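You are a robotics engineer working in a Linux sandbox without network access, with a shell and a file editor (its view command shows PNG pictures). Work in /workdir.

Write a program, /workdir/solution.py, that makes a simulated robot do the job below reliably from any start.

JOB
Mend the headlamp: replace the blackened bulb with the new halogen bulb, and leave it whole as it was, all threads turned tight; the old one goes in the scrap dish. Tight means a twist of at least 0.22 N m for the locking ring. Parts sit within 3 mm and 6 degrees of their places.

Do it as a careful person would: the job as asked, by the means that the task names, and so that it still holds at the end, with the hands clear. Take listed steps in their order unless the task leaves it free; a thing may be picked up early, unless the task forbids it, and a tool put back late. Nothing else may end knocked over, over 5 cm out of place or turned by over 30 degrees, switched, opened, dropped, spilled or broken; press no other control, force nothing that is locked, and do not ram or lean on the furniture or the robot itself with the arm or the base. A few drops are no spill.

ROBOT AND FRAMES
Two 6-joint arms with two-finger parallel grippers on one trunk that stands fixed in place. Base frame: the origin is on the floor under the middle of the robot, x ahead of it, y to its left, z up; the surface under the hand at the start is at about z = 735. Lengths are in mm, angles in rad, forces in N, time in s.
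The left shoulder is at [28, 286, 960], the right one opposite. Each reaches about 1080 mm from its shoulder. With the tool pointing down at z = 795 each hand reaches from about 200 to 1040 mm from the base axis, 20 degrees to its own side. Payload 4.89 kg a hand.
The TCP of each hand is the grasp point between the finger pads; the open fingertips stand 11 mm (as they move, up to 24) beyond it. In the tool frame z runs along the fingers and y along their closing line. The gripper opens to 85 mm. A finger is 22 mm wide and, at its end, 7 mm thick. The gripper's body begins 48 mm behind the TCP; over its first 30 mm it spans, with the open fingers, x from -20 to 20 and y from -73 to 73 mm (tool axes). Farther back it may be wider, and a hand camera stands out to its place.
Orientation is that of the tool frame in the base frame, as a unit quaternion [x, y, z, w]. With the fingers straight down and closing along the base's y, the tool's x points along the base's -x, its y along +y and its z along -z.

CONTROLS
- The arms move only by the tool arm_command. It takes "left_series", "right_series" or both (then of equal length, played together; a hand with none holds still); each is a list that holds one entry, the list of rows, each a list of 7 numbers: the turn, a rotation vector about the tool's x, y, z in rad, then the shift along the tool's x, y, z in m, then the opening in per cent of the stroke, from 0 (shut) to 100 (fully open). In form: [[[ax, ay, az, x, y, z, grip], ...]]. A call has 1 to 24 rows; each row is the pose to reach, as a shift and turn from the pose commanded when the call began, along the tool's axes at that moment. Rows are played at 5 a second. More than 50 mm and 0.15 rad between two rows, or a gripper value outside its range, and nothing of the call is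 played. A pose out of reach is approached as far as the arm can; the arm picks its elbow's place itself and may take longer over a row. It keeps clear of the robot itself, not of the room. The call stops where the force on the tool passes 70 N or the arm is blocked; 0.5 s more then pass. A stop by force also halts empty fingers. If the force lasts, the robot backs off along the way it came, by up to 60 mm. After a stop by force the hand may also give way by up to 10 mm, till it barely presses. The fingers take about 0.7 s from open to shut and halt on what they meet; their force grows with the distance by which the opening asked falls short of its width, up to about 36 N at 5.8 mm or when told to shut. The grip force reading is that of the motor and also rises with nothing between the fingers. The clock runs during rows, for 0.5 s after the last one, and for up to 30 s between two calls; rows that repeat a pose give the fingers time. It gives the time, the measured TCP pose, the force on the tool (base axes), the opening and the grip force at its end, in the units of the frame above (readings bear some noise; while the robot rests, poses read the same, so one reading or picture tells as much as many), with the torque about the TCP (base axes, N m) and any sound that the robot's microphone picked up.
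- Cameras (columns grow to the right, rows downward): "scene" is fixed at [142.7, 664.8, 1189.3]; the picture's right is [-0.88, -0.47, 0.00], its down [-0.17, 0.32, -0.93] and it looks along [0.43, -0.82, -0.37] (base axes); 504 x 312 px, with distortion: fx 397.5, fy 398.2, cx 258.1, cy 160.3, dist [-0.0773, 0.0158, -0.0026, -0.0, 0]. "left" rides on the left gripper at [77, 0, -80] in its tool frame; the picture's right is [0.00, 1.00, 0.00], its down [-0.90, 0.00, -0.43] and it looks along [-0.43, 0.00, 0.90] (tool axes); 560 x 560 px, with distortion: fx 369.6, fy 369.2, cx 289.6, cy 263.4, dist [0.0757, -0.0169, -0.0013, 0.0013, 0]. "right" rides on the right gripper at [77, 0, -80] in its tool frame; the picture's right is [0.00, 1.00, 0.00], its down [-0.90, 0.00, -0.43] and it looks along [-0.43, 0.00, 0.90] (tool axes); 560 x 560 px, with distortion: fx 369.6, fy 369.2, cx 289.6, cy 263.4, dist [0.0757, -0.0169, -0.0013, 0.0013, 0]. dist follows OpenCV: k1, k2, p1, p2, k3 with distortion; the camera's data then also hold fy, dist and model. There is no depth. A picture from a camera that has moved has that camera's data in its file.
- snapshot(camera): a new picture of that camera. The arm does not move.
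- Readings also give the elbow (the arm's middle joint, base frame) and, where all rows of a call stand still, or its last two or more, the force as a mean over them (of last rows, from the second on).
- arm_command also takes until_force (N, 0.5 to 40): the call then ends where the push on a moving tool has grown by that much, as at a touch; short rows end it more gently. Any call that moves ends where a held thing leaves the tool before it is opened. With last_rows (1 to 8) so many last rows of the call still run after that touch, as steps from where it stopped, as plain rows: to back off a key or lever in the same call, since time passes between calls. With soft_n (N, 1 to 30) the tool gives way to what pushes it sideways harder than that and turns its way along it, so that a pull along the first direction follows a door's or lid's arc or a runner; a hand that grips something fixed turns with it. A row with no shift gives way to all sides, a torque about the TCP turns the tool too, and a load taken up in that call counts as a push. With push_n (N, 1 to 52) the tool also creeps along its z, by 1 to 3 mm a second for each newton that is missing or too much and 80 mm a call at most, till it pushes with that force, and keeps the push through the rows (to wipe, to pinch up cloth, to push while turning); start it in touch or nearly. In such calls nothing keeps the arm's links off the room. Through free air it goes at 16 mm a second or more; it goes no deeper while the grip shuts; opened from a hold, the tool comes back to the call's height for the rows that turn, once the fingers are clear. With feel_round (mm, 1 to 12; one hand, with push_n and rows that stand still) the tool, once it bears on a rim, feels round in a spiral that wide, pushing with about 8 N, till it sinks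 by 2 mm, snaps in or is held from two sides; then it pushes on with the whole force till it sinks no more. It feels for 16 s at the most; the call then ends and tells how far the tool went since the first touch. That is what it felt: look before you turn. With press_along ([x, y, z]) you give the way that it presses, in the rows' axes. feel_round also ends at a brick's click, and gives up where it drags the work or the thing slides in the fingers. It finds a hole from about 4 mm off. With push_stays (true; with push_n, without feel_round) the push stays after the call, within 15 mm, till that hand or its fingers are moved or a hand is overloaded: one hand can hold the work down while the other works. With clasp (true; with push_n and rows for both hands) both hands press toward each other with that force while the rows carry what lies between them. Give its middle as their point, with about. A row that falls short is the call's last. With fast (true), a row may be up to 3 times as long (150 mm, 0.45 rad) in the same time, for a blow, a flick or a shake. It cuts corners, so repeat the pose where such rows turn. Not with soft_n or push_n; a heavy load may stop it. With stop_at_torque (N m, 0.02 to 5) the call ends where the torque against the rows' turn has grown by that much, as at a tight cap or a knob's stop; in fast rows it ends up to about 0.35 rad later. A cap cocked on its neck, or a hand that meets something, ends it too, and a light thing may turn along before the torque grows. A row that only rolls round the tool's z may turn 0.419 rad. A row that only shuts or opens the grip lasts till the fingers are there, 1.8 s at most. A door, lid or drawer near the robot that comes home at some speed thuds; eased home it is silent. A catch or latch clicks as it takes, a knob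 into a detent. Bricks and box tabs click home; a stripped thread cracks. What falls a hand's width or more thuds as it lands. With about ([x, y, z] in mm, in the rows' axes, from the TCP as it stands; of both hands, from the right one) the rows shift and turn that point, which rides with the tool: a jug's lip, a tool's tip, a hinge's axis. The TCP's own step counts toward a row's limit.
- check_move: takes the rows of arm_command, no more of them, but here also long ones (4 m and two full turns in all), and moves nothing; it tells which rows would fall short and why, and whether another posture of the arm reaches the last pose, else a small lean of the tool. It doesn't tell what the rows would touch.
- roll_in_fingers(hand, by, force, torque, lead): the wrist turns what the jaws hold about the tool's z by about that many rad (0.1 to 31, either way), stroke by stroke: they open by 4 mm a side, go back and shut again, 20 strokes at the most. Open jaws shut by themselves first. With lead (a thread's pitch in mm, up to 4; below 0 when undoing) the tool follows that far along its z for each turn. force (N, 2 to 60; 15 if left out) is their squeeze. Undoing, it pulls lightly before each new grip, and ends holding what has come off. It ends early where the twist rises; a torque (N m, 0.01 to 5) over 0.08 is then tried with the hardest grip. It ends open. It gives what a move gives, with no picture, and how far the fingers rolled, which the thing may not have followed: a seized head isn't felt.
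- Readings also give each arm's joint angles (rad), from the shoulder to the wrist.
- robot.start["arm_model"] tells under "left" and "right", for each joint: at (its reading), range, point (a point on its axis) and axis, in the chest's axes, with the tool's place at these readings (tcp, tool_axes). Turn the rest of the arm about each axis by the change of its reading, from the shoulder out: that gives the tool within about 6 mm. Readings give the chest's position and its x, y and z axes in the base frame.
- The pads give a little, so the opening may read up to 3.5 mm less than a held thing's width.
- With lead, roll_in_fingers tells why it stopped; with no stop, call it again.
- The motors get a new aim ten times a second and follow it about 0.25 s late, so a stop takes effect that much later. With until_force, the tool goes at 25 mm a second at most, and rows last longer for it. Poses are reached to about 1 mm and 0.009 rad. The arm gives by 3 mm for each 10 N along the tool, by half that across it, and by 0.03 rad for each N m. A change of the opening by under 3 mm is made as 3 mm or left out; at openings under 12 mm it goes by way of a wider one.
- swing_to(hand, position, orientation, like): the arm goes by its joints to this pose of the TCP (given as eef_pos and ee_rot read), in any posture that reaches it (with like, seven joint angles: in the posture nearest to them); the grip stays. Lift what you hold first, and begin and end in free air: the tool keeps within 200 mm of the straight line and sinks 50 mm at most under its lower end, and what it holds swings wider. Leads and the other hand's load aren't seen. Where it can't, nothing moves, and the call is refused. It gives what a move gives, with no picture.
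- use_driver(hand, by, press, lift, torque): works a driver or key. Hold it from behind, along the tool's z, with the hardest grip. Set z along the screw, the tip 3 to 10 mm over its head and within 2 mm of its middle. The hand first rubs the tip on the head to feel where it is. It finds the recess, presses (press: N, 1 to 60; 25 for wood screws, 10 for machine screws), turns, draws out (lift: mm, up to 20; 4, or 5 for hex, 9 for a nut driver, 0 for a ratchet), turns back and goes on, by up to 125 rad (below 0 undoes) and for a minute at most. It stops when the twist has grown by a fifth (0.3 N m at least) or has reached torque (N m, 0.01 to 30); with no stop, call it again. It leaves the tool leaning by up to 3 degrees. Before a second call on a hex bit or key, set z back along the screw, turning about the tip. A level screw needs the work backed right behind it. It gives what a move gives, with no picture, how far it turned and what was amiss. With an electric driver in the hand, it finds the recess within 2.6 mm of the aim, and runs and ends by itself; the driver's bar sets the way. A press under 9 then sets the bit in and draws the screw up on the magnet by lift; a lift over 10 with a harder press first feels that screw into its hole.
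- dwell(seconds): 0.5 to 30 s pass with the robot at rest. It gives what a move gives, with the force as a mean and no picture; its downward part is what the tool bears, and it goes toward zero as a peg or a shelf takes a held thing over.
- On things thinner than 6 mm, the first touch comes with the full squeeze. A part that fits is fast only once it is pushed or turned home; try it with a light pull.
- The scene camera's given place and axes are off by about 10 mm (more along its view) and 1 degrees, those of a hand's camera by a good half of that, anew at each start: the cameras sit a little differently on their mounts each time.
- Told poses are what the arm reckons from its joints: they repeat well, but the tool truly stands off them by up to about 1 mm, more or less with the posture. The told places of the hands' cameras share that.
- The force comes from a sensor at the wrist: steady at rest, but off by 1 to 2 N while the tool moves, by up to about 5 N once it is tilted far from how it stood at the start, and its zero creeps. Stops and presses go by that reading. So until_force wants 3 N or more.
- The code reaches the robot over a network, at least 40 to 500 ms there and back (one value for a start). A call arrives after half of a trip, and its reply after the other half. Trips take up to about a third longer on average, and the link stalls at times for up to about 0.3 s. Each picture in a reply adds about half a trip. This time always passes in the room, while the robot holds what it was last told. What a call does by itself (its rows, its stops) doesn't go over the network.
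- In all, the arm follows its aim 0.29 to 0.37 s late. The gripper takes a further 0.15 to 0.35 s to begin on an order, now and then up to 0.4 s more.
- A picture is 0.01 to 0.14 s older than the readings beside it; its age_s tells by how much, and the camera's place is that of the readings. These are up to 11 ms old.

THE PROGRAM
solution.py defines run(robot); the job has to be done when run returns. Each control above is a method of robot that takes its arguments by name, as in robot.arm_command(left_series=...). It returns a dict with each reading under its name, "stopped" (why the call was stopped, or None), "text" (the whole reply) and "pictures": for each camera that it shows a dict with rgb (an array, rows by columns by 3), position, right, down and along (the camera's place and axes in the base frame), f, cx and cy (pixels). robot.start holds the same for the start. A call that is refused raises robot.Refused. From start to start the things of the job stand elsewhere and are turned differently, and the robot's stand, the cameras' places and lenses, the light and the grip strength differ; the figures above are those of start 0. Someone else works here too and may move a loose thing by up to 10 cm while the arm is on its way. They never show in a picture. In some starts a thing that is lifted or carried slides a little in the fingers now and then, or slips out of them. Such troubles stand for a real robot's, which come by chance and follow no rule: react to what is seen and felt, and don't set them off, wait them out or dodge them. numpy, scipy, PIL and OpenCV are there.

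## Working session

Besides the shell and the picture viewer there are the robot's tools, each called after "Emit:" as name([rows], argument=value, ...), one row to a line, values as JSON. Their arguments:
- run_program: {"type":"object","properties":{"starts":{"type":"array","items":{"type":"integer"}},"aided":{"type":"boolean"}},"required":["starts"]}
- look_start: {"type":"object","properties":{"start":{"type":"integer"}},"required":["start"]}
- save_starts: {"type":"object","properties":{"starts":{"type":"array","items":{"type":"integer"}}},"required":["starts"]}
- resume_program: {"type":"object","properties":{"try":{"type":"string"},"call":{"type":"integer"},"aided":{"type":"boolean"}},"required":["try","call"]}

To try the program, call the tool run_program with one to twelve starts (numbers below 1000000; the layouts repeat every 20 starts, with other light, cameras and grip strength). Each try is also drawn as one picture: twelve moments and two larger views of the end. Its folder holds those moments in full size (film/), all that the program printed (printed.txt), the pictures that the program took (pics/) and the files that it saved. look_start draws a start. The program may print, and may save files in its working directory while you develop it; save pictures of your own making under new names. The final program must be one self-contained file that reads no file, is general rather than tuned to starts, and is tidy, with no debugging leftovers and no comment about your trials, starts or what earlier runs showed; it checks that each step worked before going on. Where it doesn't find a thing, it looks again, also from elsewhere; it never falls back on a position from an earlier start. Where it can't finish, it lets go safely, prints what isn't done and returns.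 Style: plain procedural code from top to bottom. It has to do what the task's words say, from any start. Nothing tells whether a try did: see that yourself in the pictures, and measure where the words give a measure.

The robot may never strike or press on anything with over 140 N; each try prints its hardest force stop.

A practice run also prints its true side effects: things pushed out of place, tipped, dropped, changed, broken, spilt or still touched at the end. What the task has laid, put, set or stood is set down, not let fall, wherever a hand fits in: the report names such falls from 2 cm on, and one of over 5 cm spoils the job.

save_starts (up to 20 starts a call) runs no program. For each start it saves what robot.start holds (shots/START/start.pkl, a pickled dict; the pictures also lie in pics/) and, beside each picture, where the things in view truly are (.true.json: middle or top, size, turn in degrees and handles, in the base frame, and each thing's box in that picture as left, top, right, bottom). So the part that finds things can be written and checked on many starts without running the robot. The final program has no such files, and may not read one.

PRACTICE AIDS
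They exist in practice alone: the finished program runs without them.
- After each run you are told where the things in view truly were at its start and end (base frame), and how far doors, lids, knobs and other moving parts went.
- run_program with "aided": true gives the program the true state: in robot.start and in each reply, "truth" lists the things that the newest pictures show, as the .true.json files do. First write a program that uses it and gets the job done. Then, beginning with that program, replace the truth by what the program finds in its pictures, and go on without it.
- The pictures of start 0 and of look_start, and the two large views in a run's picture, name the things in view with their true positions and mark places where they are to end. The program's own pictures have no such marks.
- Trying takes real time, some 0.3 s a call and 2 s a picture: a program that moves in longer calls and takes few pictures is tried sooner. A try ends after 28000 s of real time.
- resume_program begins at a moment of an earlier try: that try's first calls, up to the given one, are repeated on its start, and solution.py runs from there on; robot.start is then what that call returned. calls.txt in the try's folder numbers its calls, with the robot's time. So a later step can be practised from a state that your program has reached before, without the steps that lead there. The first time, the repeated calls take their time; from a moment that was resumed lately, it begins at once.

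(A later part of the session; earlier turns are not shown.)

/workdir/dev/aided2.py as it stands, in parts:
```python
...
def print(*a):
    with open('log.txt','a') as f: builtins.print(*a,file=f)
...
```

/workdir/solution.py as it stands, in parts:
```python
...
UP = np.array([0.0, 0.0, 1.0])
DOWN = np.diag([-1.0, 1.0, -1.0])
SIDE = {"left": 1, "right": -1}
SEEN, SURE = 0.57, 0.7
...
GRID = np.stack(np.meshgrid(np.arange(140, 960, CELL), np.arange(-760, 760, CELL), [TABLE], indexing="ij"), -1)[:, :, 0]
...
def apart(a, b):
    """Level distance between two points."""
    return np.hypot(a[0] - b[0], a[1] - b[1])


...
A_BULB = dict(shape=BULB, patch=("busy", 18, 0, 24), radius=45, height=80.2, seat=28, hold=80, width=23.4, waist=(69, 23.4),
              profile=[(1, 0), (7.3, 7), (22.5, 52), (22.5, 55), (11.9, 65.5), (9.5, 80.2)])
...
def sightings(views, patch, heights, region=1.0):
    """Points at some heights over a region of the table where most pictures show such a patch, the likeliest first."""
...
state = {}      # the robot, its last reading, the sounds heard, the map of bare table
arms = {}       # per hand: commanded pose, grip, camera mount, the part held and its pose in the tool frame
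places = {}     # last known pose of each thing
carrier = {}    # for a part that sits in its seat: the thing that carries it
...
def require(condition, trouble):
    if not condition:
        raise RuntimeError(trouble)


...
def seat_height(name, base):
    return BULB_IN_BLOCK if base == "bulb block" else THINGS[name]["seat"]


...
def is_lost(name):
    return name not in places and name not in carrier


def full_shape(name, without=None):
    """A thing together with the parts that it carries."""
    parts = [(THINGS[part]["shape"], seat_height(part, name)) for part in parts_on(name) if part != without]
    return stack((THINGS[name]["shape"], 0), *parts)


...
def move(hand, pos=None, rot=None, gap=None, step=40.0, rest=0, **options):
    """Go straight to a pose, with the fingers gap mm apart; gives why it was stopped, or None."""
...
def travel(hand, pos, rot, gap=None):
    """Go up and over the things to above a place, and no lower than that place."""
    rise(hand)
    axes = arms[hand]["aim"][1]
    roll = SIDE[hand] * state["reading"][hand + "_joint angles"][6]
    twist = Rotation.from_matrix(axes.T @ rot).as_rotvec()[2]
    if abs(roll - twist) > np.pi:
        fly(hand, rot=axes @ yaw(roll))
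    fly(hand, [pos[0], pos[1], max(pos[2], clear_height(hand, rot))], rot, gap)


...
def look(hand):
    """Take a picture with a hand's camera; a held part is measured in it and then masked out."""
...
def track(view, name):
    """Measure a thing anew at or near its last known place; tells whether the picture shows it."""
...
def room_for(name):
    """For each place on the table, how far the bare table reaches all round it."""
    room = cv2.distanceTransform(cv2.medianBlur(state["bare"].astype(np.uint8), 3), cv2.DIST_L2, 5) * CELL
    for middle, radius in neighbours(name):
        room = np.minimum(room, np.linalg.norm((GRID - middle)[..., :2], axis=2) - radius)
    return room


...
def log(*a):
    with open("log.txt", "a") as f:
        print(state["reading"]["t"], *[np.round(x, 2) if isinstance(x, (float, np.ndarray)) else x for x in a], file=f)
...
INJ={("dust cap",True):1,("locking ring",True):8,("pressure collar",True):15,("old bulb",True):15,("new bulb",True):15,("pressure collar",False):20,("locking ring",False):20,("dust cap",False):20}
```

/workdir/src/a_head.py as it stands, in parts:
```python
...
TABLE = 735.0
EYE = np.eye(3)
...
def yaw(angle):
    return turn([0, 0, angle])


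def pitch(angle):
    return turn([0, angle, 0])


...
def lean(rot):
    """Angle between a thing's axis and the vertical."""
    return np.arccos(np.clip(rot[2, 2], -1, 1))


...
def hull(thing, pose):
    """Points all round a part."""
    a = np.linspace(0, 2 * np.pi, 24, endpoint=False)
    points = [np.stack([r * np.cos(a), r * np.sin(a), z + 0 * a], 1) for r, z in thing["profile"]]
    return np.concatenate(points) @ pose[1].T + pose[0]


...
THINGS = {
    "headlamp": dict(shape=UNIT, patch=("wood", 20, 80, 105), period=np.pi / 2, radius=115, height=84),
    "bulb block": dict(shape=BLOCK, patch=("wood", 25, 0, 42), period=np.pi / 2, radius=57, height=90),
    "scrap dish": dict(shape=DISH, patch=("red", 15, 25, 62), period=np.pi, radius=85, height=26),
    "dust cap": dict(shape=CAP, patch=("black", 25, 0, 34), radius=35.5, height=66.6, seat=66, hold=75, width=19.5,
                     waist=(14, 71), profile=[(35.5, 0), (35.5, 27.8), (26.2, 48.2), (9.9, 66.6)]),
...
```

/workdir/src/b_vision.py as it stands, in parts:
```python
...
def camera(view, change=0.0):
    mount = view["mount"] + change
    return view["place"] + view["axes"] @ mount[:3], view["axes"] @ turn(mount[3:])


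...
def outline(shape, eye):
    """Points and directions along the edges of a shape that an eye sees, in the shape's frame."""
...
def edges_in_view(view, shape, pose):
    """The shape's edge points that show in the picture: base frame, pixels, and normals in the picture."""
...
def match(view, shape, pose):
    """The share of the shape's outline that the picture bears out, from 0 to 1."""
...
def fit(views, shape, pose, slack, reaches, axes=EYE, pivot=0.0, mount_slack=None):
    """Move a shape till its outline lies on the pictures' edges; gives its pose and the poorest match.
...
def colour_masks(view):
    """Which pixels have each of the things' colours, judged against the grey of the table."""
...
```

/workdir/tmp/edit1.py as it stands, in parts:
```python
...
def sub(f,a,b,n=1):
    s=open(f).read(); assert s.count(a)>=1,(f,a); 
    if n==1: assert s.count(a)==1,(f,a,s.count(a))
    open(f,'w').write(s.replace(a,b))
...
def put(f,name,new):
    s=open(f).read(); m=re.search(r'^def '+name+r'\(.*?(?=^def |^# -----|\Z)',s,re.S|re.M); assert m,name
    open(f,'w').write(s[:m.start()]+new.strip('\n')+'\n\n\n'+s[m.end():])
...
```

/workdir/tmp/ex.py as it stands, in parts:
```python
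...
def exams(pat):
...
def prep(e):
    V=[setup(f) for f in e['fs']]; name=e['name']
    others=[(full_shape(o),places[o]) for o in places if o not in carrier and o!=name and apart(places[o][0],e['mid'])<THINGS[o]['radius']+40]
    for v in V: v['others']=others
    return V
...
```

```bash
cd /workdir && cat src/d_job.py
```

```text
# ---------------------------------------------------------------- picking up and setting down

def neighbours(name):
    """Middle and radius of all the other things that stand on the table."""
    busy = [name, *carrier, *[arm["holds"] for arm in arms.values()]]
    return [(places[other][0], THINGS[other]["radius"]) for other in places if other not in busy]


def grip_pose(name):
    """Where the tool takes an upright part, turned so that the fingers keep off its neighbours."""
    pos, thing = places[name][0], THINGS[name]

    def merit(angle):
        tips = [pos + yaw(angle) @ [0, side * (thing["width"] / 2 + 25), 0] for side in (-1, 1)]
        return min([25] + [apart(tip, middle) - radius for tip in tips for middle, radius in neighbours(name)]) - 4 * abs(angle)

    angle = 0.0 if name in carrier else max(np.radians(np.arange(-90, 91, 15)), key=merit)
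    return pos + thing["hold"] * UP, yaw(angle) @ DOWN


def find_part(hand, name):
    """Hover over a part till it is seen right under the open fingers."""
    base = carrier.get(name)
    for _ in range(5):
        if base:
            places[name] = places[base][0] + seat_height(name, base) * UP, EYE
        pos, rot = grip_pose(name)
        travel(hand, pos + 55 * UP, rot, 85)
        if not track(look(hand), name):
            search(hand, base or name)
        elif apart(places[name][0], pos) < 12:
            return
    raise RuntimeError(f"the {name} is not where it should be")


def shut_on(hand, name, pose, tool, width):
    """Slide the open fingers over a part that has a given pose, and shut them."""
    pos, rot = tool
    fly(hand, pos - 28 * rot[:, 2], rot, width + 22)
    move(hand, pos, step=6, until_force=5)
    tcp, axes = measured(hand)
    require((pos - tcp) @ axes[:, 2] < 2, f"the fingers met something on the way to the {name}")
    move(hand, gap=0, rest=2)
    log("grasp", name, opening(hand), tcp - pos, state["reading"][hand + "_wrist_force"])
    require(abs(opening(hand) - width) < 3.5, f"the fingers missed the {name}")
    places[name] = pose
    arms[hand].update(holds=name, held=(axes.T @ (pose[0] - tcp) * [1, 0, 1], axes.T @ pose[1]))


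def grasp(hand, name):
    """Find an upright part and take it from above."""
    find_part(hand, name)
    pos, rot = grip_pose(name)
    fly(hand, pos + 48 * UP, rot)
    require(track(look(hand), name) and apart(places[name][0], pos) < 8, f"the {name} has moved")
    shut_on(hand, name, places[name], (grip_pose(name)[0], rot), THINGS[name]["width"])


def release(hand):
    places[arms[hand]["holds"]] = held_pose(hand)
    arms[hand]["holds"] = None
    move(hand, gap=opening(hand) + 20, rest=2)


def upright(hand, foot, angle=None):
    """The tool pose that stands the held part at a place, turned to an angle if that matters."""
    rot = DOWN @ arms[hand]["held"][1]
    rot = align(rot[:, 2], UP) @ rot if angle is None else yaw(angle)
    return tool_for(hand, (np.array(foot, float), rot))


def touch_down(hand, pos, rot, force=4.0):
    """Lower the hand till its load bears on something; gives how far above pos that was."""
    if not move(hand, pos + 10 * UP, rot, step=6, until_force=force + 1):
        move(hand, pos - 6 * UP, step=2.5, until_force=force)
    log("touch", arms[hand]["holds"], measured(hand)[0] - pos, state["reading"][hand + "_wrist_force"], state["reading"]["stopped"])
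    return measured(hand)[0][2] - pos[2]


def room_for(name):
    """For each place on the table, how far the bare table reaches all round it."""
    room = cv2.distanceTransform(cv2.medianBlur(state["bare"].astype(np.uint8), 3), cv2.DIST_L2, 5) * CELL
    for middle, radius in neighbours(name):
        room = np.minimum(room, np.linalg.norm((GRID - middle)[..., :2], axis=2) - radius)
    return room


def free_spot(name, near):
    """A place near a point, and rather before than behind it, with room for a part and the fingers."""
    room, x = room_for(name), GRID[..., 0]
    cost = np.linalg.norm(GRID - near, axis=2) + 8 * np.maximum(65 - room, 0) + 3 * np.maximum(290 - x, 0) + np.maximum(x - near[0], 0)
    best = np.unravel_index(cost.argmin(), cost.shape)
    require(room[best] > THINGS[name]["radius"] + 5, f"there is no room on the table for the {name}")
    return GRID[best]


def park(hand):
    """Stand the held part on a free part of the table."""
    name = arms[hand]["holds"]
    spot = free_spot(name, places["headlamp"][0])
    travel(hand, *upright(hand, spot))
    look(hand)
    if abs(touch_down(hand, *upright(hand, spot))) > 4:
        state["bare"] &= np.linalg.norm(GRID - spot, axis=2) > 30
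        raise RuntimeError(f"the place chosen for the {name} is not free")
    release(hand)
    rise(hand)
    require(track(look(hand), name), f"the {name} does not stand where it was put")


def red_floor(view):
    """The share of the scrap dish's floor that shows red in a picture; a bulb covers a tenth of it."""
    pos, rot = places["scrap dish"]
    floor = np.stack(np.meshgrid(np.arange(-46, 47), np.arange(-56, 57), [10]), -1)[:, :, 0] @ rot.T + pos
    red = sample(colour_masks(view)["red"].astype(np.float32), project(view, floor))[..., 0]
    log("dish", np.average(red, weights=in_sight(view, floor) + 1e-6), in_sight(view, floor).mean())
    return np.average(red, weights=in_sight(view, floor) + 1e-6)


def set_tilted(hand, spot, tilt):
    """Set the held part down on a spot with the hand tilted out to its own side, and let it settle."""
    name = arms[hand]["holds"]

    def target():
        return spot - underside(hull(THINGS[name], held_pose(hand, (np.zeros(3), tool))))

    for angle in SIDE[hand] * np.radians([115, 100, 85, 70, 130]):
        level, tool = yaw(angle) @ DOWN, yaw(angle) @ pitch(tilt) @ DOWN
        if within_reach(hand, (arms[hand]["aim"][0], level), (target() + 90 * UP, tool), (target() - 8 * UP, tool)):
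            break
    else:
        raise RuntimeError(f"the place for the {name} is out of reach")
    fly(hand, rot=level)
    fly(hand, target() + 70 * UP, tool)
    view = look(hand)
    require(name != "old bulb" or red_floor(view) > 0.8, "the scrap dish has moved")
    gap = touch_down(hand, target(), tool, 3)
    require(gap < 7 and (gap > -3.5 or lies_across(hand)), f"the {name} did not come to rest where it should")
    release(hand)
    del places[name]
    fly(hand, arms[hand]["aim"][0] + 100 * UP)
    fly(hand, spot + [-40, 0, 210], level, 85)


def put_away(hand):
    """Lay the old bulb in the dish, stand the new one in its block and any other part on the table."""
    name = arms[hand]["holds"]
    if name == "old bulb":
        look_at(hand, "scrap dish")
        set_tilted(hand, places["scrap dish"][0] + 4 * UP, 0.0 if lies_across(hand) else 0.9)
    elif name == "new bulb":
        look_at(hand, "bulb block")
        set_tilted(hand, places["bulb block"][0] + BULB_IN_BLOCK * UP, slant(hand))
        carrier[name] = "bulb block"
    elif lies_across(hand):
        outermost = min(middle[1] - radius for middle, radius in neighbours(name))
        spot = free_spot(name, [places["headlamp"][0][0], outermost - 70, TABLE])
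        travel(hand, spot + [-40, 0, 210], DOWN)
        set_tilted(hand, spot, min(slant(hand), 1.1))
    else:
        park(hand)


# ---------------------------------------------------------------- picking up what has slipped out

def examine(hand, name, middle):
    """Fit a part to two close pictures of a point; gives the pose and its match."""
    others = [(full_shape(other), places[other]) for other in places if other not in carrier and other != name
              and apart(places[other][0], middle) < THINGS[other]["radius"] + 40]
    views = []
    for side in (-50, 50):
        travel(hand, middle + [0, side, 100], DOWN, 85)
        views.append({**look(hand), "others": others})
    pose, score = fit_any_way(views, THINGS[name], middle)
    log("examine", name, score, middle, pose[0], np.degrees(lean(pose[1])), hull(THINGS[name], pose)[:, 2].min() - TABLE)
    return pose, score


def find_fallen(hand, name):
    """Look for a part wherever its colour shows, and in the seats that it can fall back into."""
    thing, lamp, views = THINGS[name], places["headlamp"][0], []
    for side in (200, 0, -200):
        travel(hand, [max(lamp[0] - 130, 300), lamp[1] + SIDE[hand] * (side + 60), 1150], DOWN, 85)
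        views.append(look(hand))
    region = np.linalg.norm(GRID - lamp + [80, 0, 0], axis=2) < 480
    if thing is A_BULB:
        middles = [places[base][0] + (seat_height(name, base) + 40) * UP for base in ("headlamp", "bulb block")
                   if base == "headlamp" or name == "new bulb"]
        middles += sightings(views, thing["patch"], [18], region & (room_for(name) > 8))
    else:
        middles = sightings(views, thing["patch"], range(10, 120, 15), region)
    best = (None, 0.0)
    for middle in middles[:5]:
        best = max(best, examine(hand, name, middle), key=lambda found: found[1])
        if best[1] > SURE:
            break
    require(best[1] > SEEN, f"the {name} is nowhere to be seen")
    return best[0]


def pick_up_fallen(hand, name):
    """Take a part along its axis if it only leans, else across it from above."""
    thing = THINGS[name]
    foot, rot = find_fallen(hand, name)
    if lean(rot) < 0.65:
        pos, tool, width = foot + thing["hold"] * rot[:, 2], align(UP, rot[:, 2]) @ DOWN, thing["width"]
    else:
        height, width = thing["waist"]
        pos, tool = foot + height * rot[:, 2] + (fingertip(width) - 8) * UP, yaw(heading(-rot[:, 2])) @ DOWN
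    travel(hand, pos - 50 * tool[:, 2], tool, width + 22)
    require(not move(hand, pos - 28 * tool[:, 2], step=6, until_force=6), f"the hand met something over the {name}")
    shut_on(hand, name, (foot, rot), (pos, tool), width)


# ---------------------------------------------------------------- taking the headlamp apart

def hold_board():
    """Press a corner of the headlamp's board down with the left hand's shut fingers."""
    pos, rot = places["headlamp"]
    angle = 0.75 * np.pi + wrap(heading(rot[:, 0]), np.pi / 2)
    out, tool = yaw(angle)[:, 0], yaw(angle - np.pi) @ pitch(-0.49) @ DOWN
    corner = pos + 105 * out + 20 * UP - tool @ [11, 0, fingertip(0)]
    travel("left", corner + 60 * out, tool, 0)
    fly("left", corner + 25 * UP)
    require(abs(touch_down("left", corner, tool, 5)) < 5, "the left hand did not find the headlamp's board")
    log("board", state["reading"]["left_joint angles"])
    move("left", rest=6, push_n=28, push_stays=True, press_along=downward("left"))


def pull_off_cap():
    pos = arms["right"]["aim"][0]
    try:
        hold_board()
        stopped = move("right", pos + 30 * UP, step=2.5)
        log("pulled", stopped, state["heard"], state["reading"]["right_wrist_force"], measured("right")[0] - pos)
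        require(not stopped and measured("right")[0][2] > pos[2] + 24, "the dust cap does not come off")
    finally:
        arms["left"].update(aim=measured("left"), trust=0)
        move("left", arms["left"]["aim"][0] + [-15, 15, 60])
        stand_aside("left")


def roll(**options):
    """Turn the locking ring between the right hand's fingers; gives why that ended."""
    arm = arms["right"]
    arm["holds"] = None
    reply = state["robot"].roll_in_fingers(hand="right", **options)
    take_reading("right", reply, True)
    arm["grip"] = 0.0 if opening("right") < THINGS["locking ring"]["width"] + 4 else opening("right") / 0.85
    log("roll", reply["stopped"], reply.get("fingers rolled"), measured("right")[0], opening("right"), reply["right_ft_torque"], reply.get("heard"))
    return reply["stopped"] or ""


def unscrew_ring():
    for _ in range(5):
        if "come off" in roll(by=-14, force=40, lead=-2, torque=0.8):
            arms["right"].update(holds="locking ring", held=(np.array([0, 0, THINGS["locking ring"]["hold"]]), DOWN))
            return
    raise RuntimeError("the locking ring does not come off its thread")


def fetch(hand, name):
    """Get a part into a hand, freeing it if it is fast. A fallen part is stood up first, the new bulb in its block."""
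    for _ in range(4):
        fallen = is_lost(name)
        if fallen:
            pick_up_fallen(hand, name)
        elif not arms[hand]["holds"]:
            grasp(hand, name)
        if name == "old bulb" or not (lies_across(hand) or fallen and name == "new bulb"):
            break
        put_away(hand)
    require(arms[hand]["holds"], f"the {name} does not stay upright")
    if name == "dust cap" and name in carrier:
        pull_off_cap()
    if name == "locking ring" and name in carrier:
        unscrew_ring()
    carrier.pop(name, None)


def take_off(name):
    """Take the cap, the ring or the collar off the headlamp and stand it on the table."""
    fetch("right", name)
    park("right")


def scrap_old_bulb():
    stand_aside("right")
    if not (is_lost("old bulb") and red_floor(look_at("left", "scrap dish")) < 0.96):
        fetch("left", "old bulb")
        if state["bulb_turn"] is None:
            state["bulb_turn"] = heading(places["old bulb"][1][:, 0]) - heading(places["headlamp"][1][:, 0])
        put_away("left")
        require(red_floor(look_at("left", "scrap dish")) < 0.96, "the old bulb is not in the scrap dish")
    places["old bulb"] = places["scrap dish"]
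    stand_aside("left")


# ---------------------------------------------------------------- putting it together

def seat(name):
    """Lower the part in the right hand onto the headlamp; the ring comes to rest on the start of its thread."""
    height = THINGS[name]["seat"] + (5 if name == "locking ring" else 0)
    play = 3.5 if name == "dust cap" else 1.5

    def target():
        pos, rot = places["headlamp"]
        return upright("right", pos + height * UP, heading(rot[:, 0]) + state["bulb_turn"] if name == "new bulb" else None)

    def gap():
        return measured("right")[0][2] - target()[0][2]

    for _ in range(4):
        pos, rot = target()
        travel("right", pos, rot)
        if not track(look("right"), "headlamp"):
            search("right", "headlamp")
        elif apart(target()[0], pos) < 5:
            break
    else:
        raise RuntimeError("the headlamp is not where it should be")
    pos, rot = target()
    require(not move("right", pos + 22 * UP, rot, step=6, rest=1, until_force=5), f"the {name} met something over its seat")
    track(look("right"), "headlamp")
    require(apart(target()[0], pos) < 4, "the headlamp has moved")
    if touch_down("right", *target()) > play:
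        look("right")
    if gap() > play:
        move("right", rest=3, push_n=8, feel_round=3, press_along=downward("right"))
        log("felt", name, measured("right")[0] - target()[0], state["reading"]["stopped"], opening("right"))
    require(-5 < gap() < play + 0.7, f"the {name} does not come to rest in its seat")
    carrier[name] = "headlamp"


def tighten_ring():
    """Screw the ring down till it resists a firm twist, with a new grip if it has slid in the fingers."""
    slid = arms["right"]["held"][0][2] - THINGS["locking ring"]["hold"]
    if slid > 2:
        release("right")
        move("right", arms["right"]["aim"][0] - slid * UP, step=4, rest=1)
    for _ in range(4):
        ended = roll(by=17, force=30, lead=2, torque=0.38)
        if ended:
            break
    move("right", gap=68, rest=1)
    require("torque asked for" in ended, "the locking ring is not tight")


def press_cap_home():
    for force in (18, 30, 42, 52):
        if "snap" in state["heard"]:
            break
        move("right", rest=6, push_n=force, press_along=downward("right"))
        log("press", force, measured("right")[0], state["reading"].get("heard"))
    require("snap" in state["heard"], "the dust cap did not snap on")


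def put_on(name):
    """Fetch a part, seat it on the headlamp, make it fast and see that it sits right."""
    fetch("right", name)
    state["heard"] = ""
    seat(name)
    if name == "dust cap":
        press_cap_home()
    if name == "locking ring":
        tighten_ring()
    else:
        release("right")
    find_part("right", name)
    require(apart(places[name][0], places["headlamp"][0]) < 2, f"the {name} sits askew")


# ---------------------------------------------------------------- the job

def survey():
    for hand, other, name in (("left", "right", "scrap dish"), ("right", "left", "bulb block")):
        stand_aside(other)
        calibrate(hand)
        search(hand, name)


def clear_hands():
    """After a trouble: open the hands that hold nothing fast and bring them into free air."""
    for hand, arm in arms.items():
        if arm["holds"] in carrier:
            arm["holds"] = None
        if not arm["holds"]:
            move(hand, gap=min(85, opening(hand) + 25), rest=2)
        rise(hand)


def empty_hands():
    for hand, arm in arms.items():
        if arm["holds"]:
            put_away(hand)


def attempt(title, step, *arguments):
    """Try a step up to five times, the third time with a new grip; tells whether it was done."""
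    for number in range(5):
        try:
            if number:
                clear_hands()
            if number == 2:
                empty_hands()
            step(*arguments)
            return True
        except (RuntimeError, state["robot"].Refused) as trouble:
            print(f"Trying to {title}: {trouble}.")
            log("TROUBLE", title, trouble)
    return False


def leave_off():
    clear_hands()
    empty_hands()
    for hand in arms:
        stand_aside(hand)


def run(robot):
    begin(robot)
    steps = [("find the things", survey),
             ("take off the dust cap", take_off, "dust cap"),
             ("unscrew the locking ring", take_off, "locking ring"),
             ("take off the pressure collar", take_off, "pressure collar"),
             ("put the old bulb in the scrap dish", scrap_old_bulb),
             ("fit the new bulb", put_on, "new bulb"),
             ("fit the pressure collar", put_on, "pressure collar"),
             ("screw the locking ring tight", put_on, "locking ring"),
             ("press on the dust cap", put_on, "dust cap")]
    while steps and attempt(*steps[0]):
        log("===== done", steps[0][0])
        del steps[0]
    attempt("take the hands away", leave_off)
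    print("Not done: " + "; ".join(step[0] for step in steps) + "." if steps else "The headlamp is mended.")
```

```bash
cd /workdir && cat tmp/inject_drop.py; echo ------; cat tmp/ex.py; echo ------; cat tmp/x1.py; echo ------; cat src/dbg.py; echo -----; cat tmp/edit1.py | head -40; echo -----; cat build.py; ls runs | tail -20
```

```text
s=open('solution.py').read()
a='''    carrier.pop(name, None)
'''
assert a in s
s=s.replace(a,'''    was = name in carrier
    carrier.pop(name, None)
    h = INJ.pop((name, was), 0)
    if h:
        move(hand, arms[hand]["aim"][0] + h * UP, rest=1)
        arms[hand]["holds"] = None
        move(hand, gap=THINGS[name]["width"] + 12, rest=4)
        move(hand, arms[hand]["aim"][0] + 45 * UP, rest=1)
        arms[hand]["holds"] = name
        log("DROP", name)
        move(hand, gap=0, rest=4)
''')
s+='''
INJ={("dust cap",True):1,("locking ring",True):8,("pressure collar",True):15,("old bulb",True):15,("new bulb",True):15,("pressure collar",False):20,("locking ring",False):20,("dust cap",False):20}
'''
open('solution.py','w').write(s)
------
__name__='x'
exec(open('tmp/neg.py').read())
cv2.setNumThreads(1)
def exams(pat):
    out=[]
    for d in sorted(glob.glob(pat)):
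        L=open(d+'/log.txt').read().split('\n')
        for i,l in enumerate(L):
            m=re.match(r'([\d.]+) examine (\D+) ([\d.]+) \[(.*?)\]',l)
            if m:
                fs=[x.split()[1] for x in L[:i] if re.match(r'[\d.]+ v\d+ ',x)][-2:]
                out.append(dict(d=d,t=float(m[1]),name=m[2],q=float(m[3]),mid=np.array([float(x) for x in m[4].split()]),fs=[d+'/'+f+'.pkl' for f in fs]))
    return out
def prep(e):
    V=[setup(f) for f in e['fs']]; name=e['name']
    others=[(full_shape(o),places[o]) for o in places if o not in carrier and o!=name and apart(places[o][0],e['mid'])<THINGS[o]['radius']+40]
    for v in V: v['others']=others
    return V
def tile(e,V,po,q,half=70,sc=2.2):
    th=THINGS[e['name']]; ims=[show(v,th['shape'],po,half=half,sc=sc,zc=th['height']/2) for v in V]
    cv2.putText(ims[0],f"{e['d'][-3:]} {e['t']} {e['name'].split()[-1]} {q:.2f} l{np.degrees(lean(po[1])):.0f}",(3,14),0,0.5,(0,255,255),1); return np.hstack(ims)
------
exec(open('tmp/ex.py').read())
ims=[]
for e in exams('runs/035_*'):
    if e['t'] in (364.6,175.9,221.6,733.1,725.9,132.9):
        V=prep(e); t=time.time(); po,q=fit_any_way(V,THINGS[e['name']],e['mid']); print(e['t'],q,time.time()-t); ims.append(tile(e,V,po,q,half=65,sc=2))
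cv2.imwrite('tmp/o.png',grid(ims,3))
------

import pickle
def log(*a):
    with open("log.txt", "a") as f:
        print(state["reading"]["t"], *[np.round(x, 2) if isinstance(x, (float, np.ndarray)) else x for x in a], file=f)
def keep(view, hand):
    state["n"] = state.get("n", 0) + 1
    name = f"v{state['n']:03d}"
    d = {k: view[k] for k in ("place", "axes", "mount", "tool", "opening", "lens", "dist", "doubt")}
    d.update(hand=hand, raw=state.pop("raw", None), holds=arms[hand]["holds"], held=arms[hand]["held"], places=dict(places), carrier=dict(carrier), t=state["reading"]["t"])
    d["jpg"] = cv2.imencode(".png", (view["rgb"] * 255 + 0.5).astype(np.uint8))[1]
    pickle.dump(d, open(name + ".pkl", "wb"))
    log(name, hand, measured(hand)[0])
-----
import re
def sub(f,a,b,n=1):
    s=open(f).read(); assert s.count(a)>=1,(f,a); 
    if n==1: assert s.count(a)==1,(f,a,s.count(a))
    open(f,'w').write(s.replace(a,b))
def cut(f,name):
    s=open(f).read(); m=re.search(r'^def '+name+r'\(.*?(?=^def |^# -----|\Z)',s,re.S|re.M); assert m,name
    open(f,'w').write(s[:m.start()]+s[m.end():])
def put(f,name,new):
    s=open(f).read(); m=re.search(r'^def '+name+r'\(.*?(?=^def |^# -----|\Z)',s,re.S|re.M); assert m,name
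    open(f,'w').write(s[:m.start()]+new.strip('\n')+'\n\n\n'+s[m.end():])
A,B,C,D=['src/'+n+'.py' for n in ('a_head','b_vision','c_motion','d_job')]
-----
import sys,re
s=''.join(open(f'/workdir/src/{n}.py').read() for n in ('a_head','b_vision','c_motion','d_job'))
if 'final' in sys.argv:
    s='\n'.join(l for l in s.split('\n') if not re.match(r'\s*(log|keep)\(',l))
else: s+=open('/workdir/src/dbg.py').read()
open('/workdir/solution.py','w').write(s); compile(s,'solution.py','exec'); print(len(s.split('\n')),'lines')
031_start400
031_start401
031_start402
031_start403
031_start404
031_start405
031_start406
031_start407
031_start408
031_start409
031_start410
031_start411
032_start403
032_start409
032_start410
033_start403
034_start4
034_start6
035_start4
035_start6
```

```bash
cd /workdir && cat tmp/vt.py; echo -----; cat tmp/sum.py; echo ----; cat tmp/neg.py; echo ---; cat tmp/inject_slide.py; nproc; free -g; df -h /workdir | tail -1
```

```text
import sys,pickle,glob,time
exec(open('src/a_head.py').read()+open('src/b_vision.py').read())
def load(f,mount=None):
    d=pickle.load(open(f,'rb')); v=make_view(d['pic'],np.zeros(6) if mount is None else mount,d['tool'],d['opening'])
    v['T']={t['name']:t for t in (d.get('truth') or []) if 'centre' in t}; v['hand']=d['hand']; v['f']=f
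    return v
def lamp(*names): return stack((UNIT,0),*[(THINGS[n]['shape'],THINGS[n]['seat']) for n in names])
def show(v,shape,pose,half=150,sc=2.4,zc=60,gam=0.7,col=(0,255,0)):
    c=project(v,pose[0]+pose[1]@[0,0,zc]).astype(int); c=np.clip(c,0,559)
    im=cv2.copyMakeBorder((255*v['rgb'][:,:,::-1]**gam).astype(np.uint8),half,half,half,half,0)[c[1]:c[1]+2*half,c[0]:c[0]+2*half]
    im=cv2.resize(im,None,fx=sc,fy=sc,interpolation=cv2.INTER_CUBIC)
    if shape:
        pts,uv,n=edges_in_view(v,shape,pose)
        for u in (uv-c+half+0.5)*sc-0.5: cv2.circle(im,(int(round(u[0])),int(round(u[1]))),1,col,-1)
    return np.ascontiguousarray(im[::-1,::-1])
def grid(ims,cols):
    ims=list(ims)
    while len(ims)%cols: ims.append(np.zeros_like(ims[0]))
    return np.vstack([np.hstack(ims[i:i+cols]) for i in range(0,len(ims),cols)])
STARTS=(1,2,3,5,7,9,10,11)
np.set_printoptions(precision=2,suppress=True,linewidth=200)
def lv(f):
    d=pickle.load(open(f,'rb')); d['rgb']=cv2.imdecode(d['jpg'],1).astype(np.float32)/255; d['image']=np.sqrt(d['rgb']); d['covered']=np.zeros(d['rgb'].shape[:2],np.uint8)
    if d['holds']:
        p,R=d['tool']; po=(p+R@d['held'][0],R@d['held'][1]); d['hp']=po
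        a=np.linspace(0,2*np.pi,24); P=np.concatenate([np.stack([r*np.cos(a),r*np.sin(a),z+0*a],1) for r,z in THINGS[d['holds']]['profile']])@po[1].T+po[0]
        cv2.fillConvexPoly(d['covered'],cv2.convexHull(project(d,P).astype(np.int32)),1); d['covered']=cv2.dilate(d['covered'],np.ones((9,9),np.uint8))
    return d
def whole(v,items=(),sc=1.0,gam=0.85):
    im=(255*v['rgb'][:,:,::-1]**gam).astype(np.uint8); im=cv2.resize(im,None,fx=sc,fy=sc,interpolation=cv2.INTER_CUBIC)
    for shape,pose in items:
        for u in (edges_in_view(v,shape,pose)[1]+0.5)*sc-0.5: cv2.circle(im,(int(round(u[0])),int(round(u[1]))),1,(0,255,0),-1)
    return np.ascontiguousarray(im[::-1,::-1])
-----
import sys,re,glob,numpy as np
def nums(s): return [float(x) for x in re.findall(r'-?\d+\.?\d*(?:e[-+]?\d+)?',s)]
for d in sorted(sum([glob.glob(a) for a in sys.argv[1:]],[]),key=lambda s:(s.split('_start')[0],int(s.split('start')[1]))):
    L=open(d+'/log.txt').read().split('\n'); out=[]; lo={}; last={}
    for l in L:
        w=l.split(' ',1)
        if len(w)<2: continue
        t,r=w
        if r.startswith('TROUBLE'): out.append(f'\n    !! {t} {r[8:]}\n   ')
        elif r.startswith('felt'): out.append('FELT '+r[5:].split(']')[0]+']')
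        elif r.startswith('touch'):
            n=nums(r); nm=r.split('[')[0].split()[-1]
            if abs(n[2])>1.2: out.append(f'touch {nm} {n[2]}')
        elif r.startswith('press'): out.append('P'+r.split()[1]+('s' if 'snap' in r else ''))
        elif r.startswith('roll'):
            m=re.match(r'roll (.*?) (-?[\d.]+) \[',r); out.append(f"R{float(m[2]):.1f}{'' if m[1]=='None' else ':'+m[1][:14]}")
        elif r.startswith('pulled'): out.append('pop' if 'pop' in r else 'nopop')
        elif r.startswith(('track','in hand','calibrate')):
            m=re.match(r'(track|in hand|calibrate) (\D+) ([\d.]+) \[(.*?)\](.*)',r); k=m[1][0]+':'+m[2].split()[-1]; q=float(m[3]); lo[k]=min(lo.get(k,1),q); n=nums(m[4])
            if m[1]=='in hand':
                a=nums(m[5])
                if abs(n[0])>2 or abs(n[2]-18)>2.5 or abs(a[0])>2: out.append(f'HAND {t} {m[2]} q{q} {n} {a[0]}')
            if m[1]=='track' and m[2] in('headlamp','bulb block','scrap dish') and q>.57:
                if m[2] in last and np.hypot(n[0]-last[m[2]][0],n[1]-last[m[2]][1])>(16 if m[2]=='scrap dish' or float(t)<60 else 3): out.append(f'MOVED {t} {m[2]} {last[m[2]][:2]}->{n[:2]}')
                last[m[2]]=n
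    print(d[5:],' '.join(out),'| low:',' '.join(f'{k}={v}' for k,v in lo.items() if v<0.68))
----
import sys,glob,pickle,re,time
src=open('solution.py').read(); exec(src)
def log(*a): LOG.append(a)
LOG=[]
exec(open('tmp/vt.py').read().split('\n',2)[2])
def setup(f):
    v=lv(f); v['others']=[]; v.setdefault('doubt',0)
    places.clear(); places.update(v['places']); carrier.clear(); carrier.update(v['carrier']); return v
def views(d):
    out=[]; cur=None
    for l in open(d+'/log.txt'):
        m=re.match(r'([\d.]+) (v\d+) ',l)
        if m: cur=[d+'/'+m[2]+'.pkl',[]]; out.append(cur)
        m=re.match(r'([\d.]+) track (\D+) ([\d.]+) ',l)
        if m and cur: cur[1].append((m[2],float(m[3])))
    return out
if __name__=='__main__':
  nxt={'locking ring':'dust cap','pressure collar':'locking ring','old bulb':'pressure collar','new bulb':'pressure collar'}
  for d in sorted(glob.glob('runs/027_*')):
    row=[]
    for f,T in views(d):
        if len(T)==2 and T[0][0]=='headlamp':
            v=setup(f); n=T[1][0]; LOG.clear(); track(v,n); row.append(f"{n.split()[-1][:3]}{T[1][1]:.2f}/{LOG[-1][2]:.2f}")
            if n in nxt:
                v=setup(f); carrier[nxt[n]]='headlamp'; LOG.clear(); track(v,nxt[n]); row[-1]+=f"(-{LOG[-1][2]:.2f}{'L' if len(LOG)==1 else ''})"
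    print(d[-3:],*row)
---
s=open('solution.py').read()
a='''    pos = grip_pose(name)[0]
    fly(hand, pos + 28 * UP'''
assert a in s
s=s.replace(a,'''    extra = INJ.pop((name, name in carrier), 0)
    pos = grip_pose(name)[0] + extra * UP
    fly(hand, pos + 28 * UP''')
s=s.replace('''require(abs(opening(hand) - thing["width"]) < 3.5,''','''require(extra or abs(opening(hand) - thing["width"]) < 3.5,''')
s=s.replace('''    foot, twist = places[name]
    arms[hand].update(holds=name, held=(axes.T @ (foot - tcp)''','''    foot, twist = places[name]
    arms[hand].update(holds=name, held=(axes.T @ (foot + extra * UP - tcp)''')
s+='''
INJ={("old bulb",True):12,("new bulb",True):12.5,("pressure collar",False):8,("locking ring",False):8,("dust cap",False):10}
'''
open('solution.py','w').write(s)
2
               total        used        free      shared  buff/cache   available
Mem:               3           0           3           0           0           3
Swap:              0           0           0
/dev/vda        252G  5.7G   76G   7% /
```

```bash
cd /workdir && cat > tmp/e40.py <<'EOF'
exec(open('tmp/edit1.py').read())
put(B,'fit_any_way','''
def coloured(view, thing, pose):
    """The share of a part's whole outline that shows in the picture with the part's colour beside it."""
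    uv = np.round(edges_in_view(view, thing["shape"], pose)[1]).astype(int)
    mask = cv2.dilate(colour_masks(view)[thing["patch"][0]].astype(np.uint8), np.ones((5, 5), np.uint8))
    return mask[uv[:, 1], uv[:, 0]].sum() / len(outline(thing["shape"], (camera(view)[0] - pose[0]) @ pose[1])[0])


def fit_any_way(views, thing, middle):
    """The best pose of a part that lies or leans any way with its middle near a point, and its match."""
    half, slack = thing["height"] / 2, [10, 10, 10, 0.2, 0.2, 0.2]

    def tried(pose, reaches):
        pose, score = fit(views, thing["shape"], pose, slack, reaches, pivot=half)
        possible = hull(thing, pose)[:, 2].min() > TABLE - 5 and min(coloured(view, thing, pose) for view in views) > 0.5
        return pose, score * possible

    leanings = [EYE, pitch(np.pi)] + [yaw(way * np.pi / 6) @ pitch(angle) for way in range(12) for angle in (0.5, 1.2, 2.0)]
    rough = sorted((tried((middle - half * rot[:, 2], rot), [24, 12, 6]) for rot in leanings), key=lambda found: -found[1])
    return max((tried(pose, [8, 6, 4, 4, 3, 2]) for pose, _ in rough[:10]), key=lambda found: found[1])
''')
EOF
python3 tmp/e40.py && python3 build.py && cat > tmp/x2.py <<'EOF'
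exec(open('tmp/ex.py').read())
for e in exams(sys.argv[1]):
    V=prep(e); t=time.time(); th=THINGS[e['name']]; po,q=fit_any_way(V,th,e['mid'])
    print(e['d'][-4:],e['t'],e['name'],'was',e['q'],'now %.2f'%q,e['mid'],po[0],'lean %.0f'%np.degrees(lean(po[1])),'col',np.round([coloured(v,th,po) for v in V],2),'%.1fs'%(time.time()-t))
EOF
python3 tmp/x2.py 'runs/035_*'
```

```text
1180 lines
art4 132.9 dust cap was 0.82 now 0.82 [420.  16. 805.] [414.82  15.31 803.03] lean 0 col [1. 1.] 1.6s
art4 171.2 dust cap was 0.83 now 0.83 [420.  16. 805.] [414.56  15.46 802.91] lean 0 col [1. 1.] 1.6s
art4 325.4 locking ring was 0.86 now 0.86 [412.  16. 835.] [414.79  15.07 812.84] lean 0 col [0.93 0.91] 1.9s
art4 364.6 locking ring was 0.51 now 0.51 [416.  16. 835.] [411.13  13.43 820.72] lean 22 col [0.85 0.82] 2.0s
art4 371.1 locking ring was 0.0 now 0.00 [448.  32. 760.] [448.   32.  743.7] lean 0 col [0. 0.] 1.3s
art4 377.1 locking ring was 0.19 now 0.00 [372. -12. 745.] [372.  -12.  728.7] lean 0 col [0. 0.] 1.2s
art4 383.0 locking ring was 0.49 now 0.49 [384.  20. 850.] [409.98  12.19 803.36] lean 13 col [0.7  0.64] 2.0s
art4 389.7 locking ring was 0.37 now 0.09 [444.   0. 790.] [420.31  19.22 824.42] lean 119 col [0.54 0.58] 1.7s
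art4 410.5 locking ring was 0.53 now 0.53 [416.  16. 835.] [411.39  13.38 820.22] lean 22 col [0.85 0.81] 2.0s
art4 416.9 locking ring was 0.45 now 0.23 [444.  32. 775.] [423.91  22.22 808.22] lean 18 col [0.86 0.52] 1.7s
art4 423.4 locking ring was 0.2 now 0.00 [372. -12. 745.] [372.  -12.  728.7] lean 0 col [0. 0.] 1.2s
art4 429.2 locking ring was 0.5 now 0.50 [384.  20. 850.] [410.15  12.33 803.15] lean 13 col [0.69 0.66] 2.1s
art4 435.8 locking ring was 0.65 now 0.09 [444.   0. 790.] [420.28  19.15 823.81] lean 119 col [0.53 0.57] 1.8s
art4 467.2 locking ring was 0.53 now 0.52 [416.  16. 835.] [411.37  13.14 820.29] lean 22 col [0.85 0.81] 2.0s
art4 473.6 locking ring was 0.41 now 0.16 [444.  32. 775.] [418.64  21.84 808.49] lean 13 col [0.86 0.61] 1.7s
art4 479.9 locking ring was 0.4 now 0.16 [388.   0. 805.] [398.28  -2.94 812.23] lean 30 col [0.56 0.58] 1.9s
art4 486.0 locking ring was 0.39 now 0.00 [364. -20. 760.] [369.65 -16.46 744.37] lean 11 col [0.1  0.05] 1.7s
art4 491.7 locking ring was 0.54 now 0.00 [444.   0. 790.] [442.73   2.2  773.95] lean 4 col [0.06 0.32] 1.7s
art6 137.6 dust cap was 0.8 now 0.77 [520. -84. 805.] [513.92 -85.37 802.57] lean 1 col [1. 1.] 1.8s
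art6 175.9 dust cap was 0.48 now 0.61 [528. -80. 790.] [514.22 -85.39 835.68] lean 179 col [0.91 0.91] 1.7s
art6 182.2 dust cap was 0.5 now 0.40 [496. -92. 850.] [509.49 -85.5  815.1 ] lean 3 col [0.75 0.72] 2.0s
art6 188.7 dust cap was 0.72 now 0.00 [560. -68. 745.] [560.  -68.  711.7] lean 0 col [0. 0.] 1.2s
art6 221.6 dust cap was 0.65 now 0.58 [528. -80. 790.] [515.21 -85.75 802.44] lean 3 col [0.98 1.  ] 1.8s
art6 228.2 dust cap was 0.43 now 0.42 [496. -92. 850.] [509.67 -85.75 814.11] lean 2 col [0.77 0.72] 2.1s
art6 234.7 dust cap was 0.13 now 0.00 [560. -68. 745.] [560.  -68.  711.7] lean 0 col [0. 0.] 1.2s
art6 241.9 dust cap was 0.5 now 0.00 [ 260. -212.  745.] [ 244.53 -205.01  723.17] lean 1 col [0.73 0.79] 1.4s
art6 250.0 dust cap was 0.36 now 0.00 [ 764. -144.  775.] [ 764.84 -139.6   703.23] lean 6 col [0.26 0.63] 1.5s
art6 411.4 locking ring was 0.84 now 0.84 [512. -84. 835.] [514.22 -85.05 812.74] lean 0 col [0.9  0.86] 2.1s
art6 451.2 locking ring was 0.86 now 0.86 [508. -88. 835.] [513.04 -85.77 812.94] lean 0 col [0.88 0.86] 2.1s
art6 520.4 pressure collar was 0.82 now 0.81 [508. -88. 835.] [511.91 -86.73 817.25] lean 1 col [0.92 0.89] 1.5s
art6 558.9 pressure collar was 0.8 now 0.79 [516. -88. 820.] [511.69 -86.3  817.6 ] lean 1 col [0.91 0.86] 1.4s
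art6 638.9 old bulb was 0.81 now 0.82 [511.44 -86.2  803.  ] [511.25 -85.69 763.76] lean 0 col [0.89 0.9 ] 1.4s
art6 725.9 new bulb was 0.52 now 0.39 [511.44 -86.2  803.  ] [ 525.89 -116.36  822.67] lean 112 col [0.75 0.72] 1.3s
art6 733.1 new bulb was 0.62 now 0.62 [ 569.28 -310.36  784.7 ] [ 568.03 -310.62  745.58] lean 1 col [0.9  0.89] 1.3s
art6 763.1 new bulb was 0.52 now 0.39 [511.44 -86.2  803.  ] [478.62 -67.73 821.44] lean 116 col [0.54 0.68] 1.4s
art6 770.1 new bulb was 0.63 now 0.63 [ 569.28 -310.36  784.7 ] [ 567.91 -310.19  745.85] lean 1 col [0.9  0.88] 1.3s
art6 798.7 new bulb was 0.52 now 0.37 [511.44 -86.2  803.  ] [ 494.56 -115.59  822.12] lean 113 col [0.56 0.71] 1.4s
art6 805.8 new bulb was 0.62 now 0.63 [ 569.28 -310.36  784.7 ] [ 567.73 -310.53  745.62] lean 1 col [0.9  0.88] 1.3s
art6 834.9 new bulb was 0.55 now 0.40 [511.44 -86.2  803.  ] [ 526.17 -115.99  822.59] lean 112 col [0.7  0.77] 1.4s
art6 841.9 new bulb was 0.62 now 0.63 [ 569.28 -310.36  784.7 ] [ 567.71 -310.56  745.86] lean 1 col [0.9 0.9] 1.3s
```

```bash
cd /workdir && cat > tmp/e41.py <<'EOF'
exec(open('tmp/edit1.py').read())
put(D,'examine','''
def back_in_seat(hand, name):
    """Whether a part has dropped straight into a seat; it then counts as sitting there."""
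    for base in ["bulb block"] * (name == "new bulb") + ["headlamp"]:
        travel(hand, places[base][0] + (seat_height(name, base) + THINGS[name]["hold"] + 55) * UP, DOWN, 85)
        carrier[name] = base
        if track(look(hand), name):
            return True
        del carrier[name]
    return False


def examine(hand, name, middle):
    """Fit a part to two close pictures of a point; gives the pose and its match."""
    others = [(full_shape(other), places[other]) for other in places if other not in carrier and other != name
              and apart(places[other][0], middle) < THINGS[other]["radius"] + 40]
    views = []
    for side in (-50, 50):
        travel(hand, middle + [0, side, 110], DOWN, 85)
        views.append({**look(hand), "others": others})
    pose, score = fit_any_way(views, THINGS[name], middle)
    log("examine", name, score, middle, pose[0], np.degrees(lean(pose[1])), hull(THINGS[name], pose)[:, 2].min() - TABLE)
    return pose, score
''')
put(D,'find_fallen','''
def find_fallen(hand, name):
    """Look for a part before and beside the headlamp, wherever its colour shows; a bulb only on the bare table."""
    thing, lamp, views = THINGS[name], places["headlamp"][0], []
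    for side in (200, 0, -200):
        travel(hand, [max(lamp[0] - 130, 300), lamp[1] + SIDE[hand] * (side + 60), 1150], DOWN, 85)
        views.append(look(hand))
    region = (abs(GRID[..., 1] - lamp[1]) < 400) & (GRID[..., 0] > 220) & (GRID[..., 0] < lamp[0] + 130)
    if thing is A_BULB:
        middles = sightings(views, thing["patch"], [18], region & (room_for(name) > 8))
    else:
        middles = sightings(views, thing["patch"], range(10, 120, 15), region)
    best = (None, 0.0)
    for middle in middles[:4]:
        best = max(best, examine(hand, name, middle), key=lambda found: found[1])
        if best[1] > SEEN:
            break
    require(best[1] > 0.45, f"the {name} is nowhere to be seen")
    return best[0]
''')
sub(D,'''        fallen = is_lost(name)
''','''        fallen = is_lost(name) and not back_in_seat(hand, name)
''')
EOF
python3 tmp/e41.py && python3 build.py && cat > tmp/inject_drop2.py <<'EOF'
# drop a part on the way: INJ[(name, taking_off)] = share of the way travelled before the drop
import sys
s=open('solution.py').read()
a='''    axes = arms[hand]["aim"][1]
    roll = SIDE[hand]'''
assert a in s
s=s.replace(a,'''    name = arms[hand]["holds"]
    key = (name, state.get("phase"))
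    if name and key in INJ and apart(pos, arms[hand]["aim"][0]) > 50:
        f = INJ.pop(key)
        p0 = arms[hand]["aim"][0]
        q = p0 + f * (np.array(pos) - p0) * [1, 1, 0]
        move(hand, q, rest=1)
        arms[hand]["holds"] = None
        move(hand, gap=THINGS[name]["width"] + 12, rest=4)
        arms[hand]["holds"] = name
        log("DROP", name, q)
        move(hand, gap=0, rest=4)
'''+a)
s=s.replace('''    for number in range(5):
        try:''','''    state["phase"] = step.__name__
    for number in range(5):
        try:''')
s+='\nINJ='+sys.argv[1]+'\n'
open('solution.py','w').write(s)
EOF
python3 tmp/inject_drop2.py '{("dust cap","take_off"):0.95,("locking ring","take_off"):0.95,("pressure collar","take_off"):0.95,("old bulb","scrap_old_bulb"):0.6,("new bulb","put_on"):0.4}'; sed -n '/^def fetch/,/^def take_off/p' solution.py
```

```text
1189 lines
def fetch(hand, name):
    """Get a part into a hand, freeing it if it is fast. A fallen part is stood up first, the new bulb in its block."""
    for _ in range(4):
        fallen = is_lost(name) and not back_in_seat(hand, name)
        if fallen:
            pick_up_fallen(hand, name)
        elif not arms[hand]["holds"]:
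            grasp(hand, name)
        if name == "old bulb" or not (lies_across(hand) or fallen and name == "new bulb"):
            break
        put_away(hand)
    require(arms[hand]["holds"], f"the {name} does not stay upright")
    if name == "dust cap" and name in carrier:
        pull_off_cap()
    if name == "locking ring" and name in carrier:
        unscrew_ring()
    carrier.pop(name, None)


def take_off(name):
```

Emit:
run_program(starts=[4,6])

```text
start 4: the program ran to its end; ended at 646 s after 308 calls; force stops 0; side effects: hl worn was dropped, not set down; picture: runs/036_start4/film.png
truly, at the start (base frame, mm): 
truly, at the end (base frame, mm): 
Trying to take off the dust cap: the dust cap slipped out of the fingers.
Trying to unscrew the locking ring: the locking ring slipped out of the fingers.
Trying to take off the pressure collar: the pressure collar slipped out of the fingers.
Trying to put the old bulb in the scrap dish: the old bulb slipped out of the fingers.
Trying to put the old bulb in the scrap dish: the fingers met something on the way to the old bulb.
Trying to put the old bulb in the scrap dish: the old bulb is nowhere to be seen.
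Trying to put the old bulb in the scrap dish: the old bulb is nowhere to be seen.
Trying to put the old bulb in the scrap dish: the old bulb is nowhere to be seen.
Not done: put the old bulb in the scrap dish; fit the new bulb; fit the pressure collar; screw the locking ring tight; press on the dust cap.

start 6: the program ran to its end; ended at 402 s after 149 calls; force stops 0; side effects: hl ring is still touched; picture: runs/036_start6/film.png
truly, at the start (base frame, mm): 
truly, at the end (base frame, mm): 
Trying to take off the dust cap: the dust cap slipped out of the fingers.
Trying to unscrew the locking ring: the locking ring slipped out of the fingers.
Trying to unscrew the locking ring: the right hand was stopped on its way.
Trying to unscrew the locking ring: the right hand was stopped on its way.
Trying to unscrew the locking ring: the right hand was stopped on its way.
Trying to unscrew the locking ring: the right hand was stopped on its way.
Trying to take the hands away: the right hand was stopped on its way.
Trying to take the hands away: the right hand was stopped on its way.
Trying to take the hands away: the right hand was stopped on its way.
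Trying to take the hands away: the right hand was stopped on its way.
Trying to take the hands away: the right hand was stopped on its way.
Not done: unscrew the locking ring; take off the pressure collar; put the old bulb in the scrap dish; fit the new bulb; fit the pressure collar; screw the locking ring tight; press on the dust cap.
```

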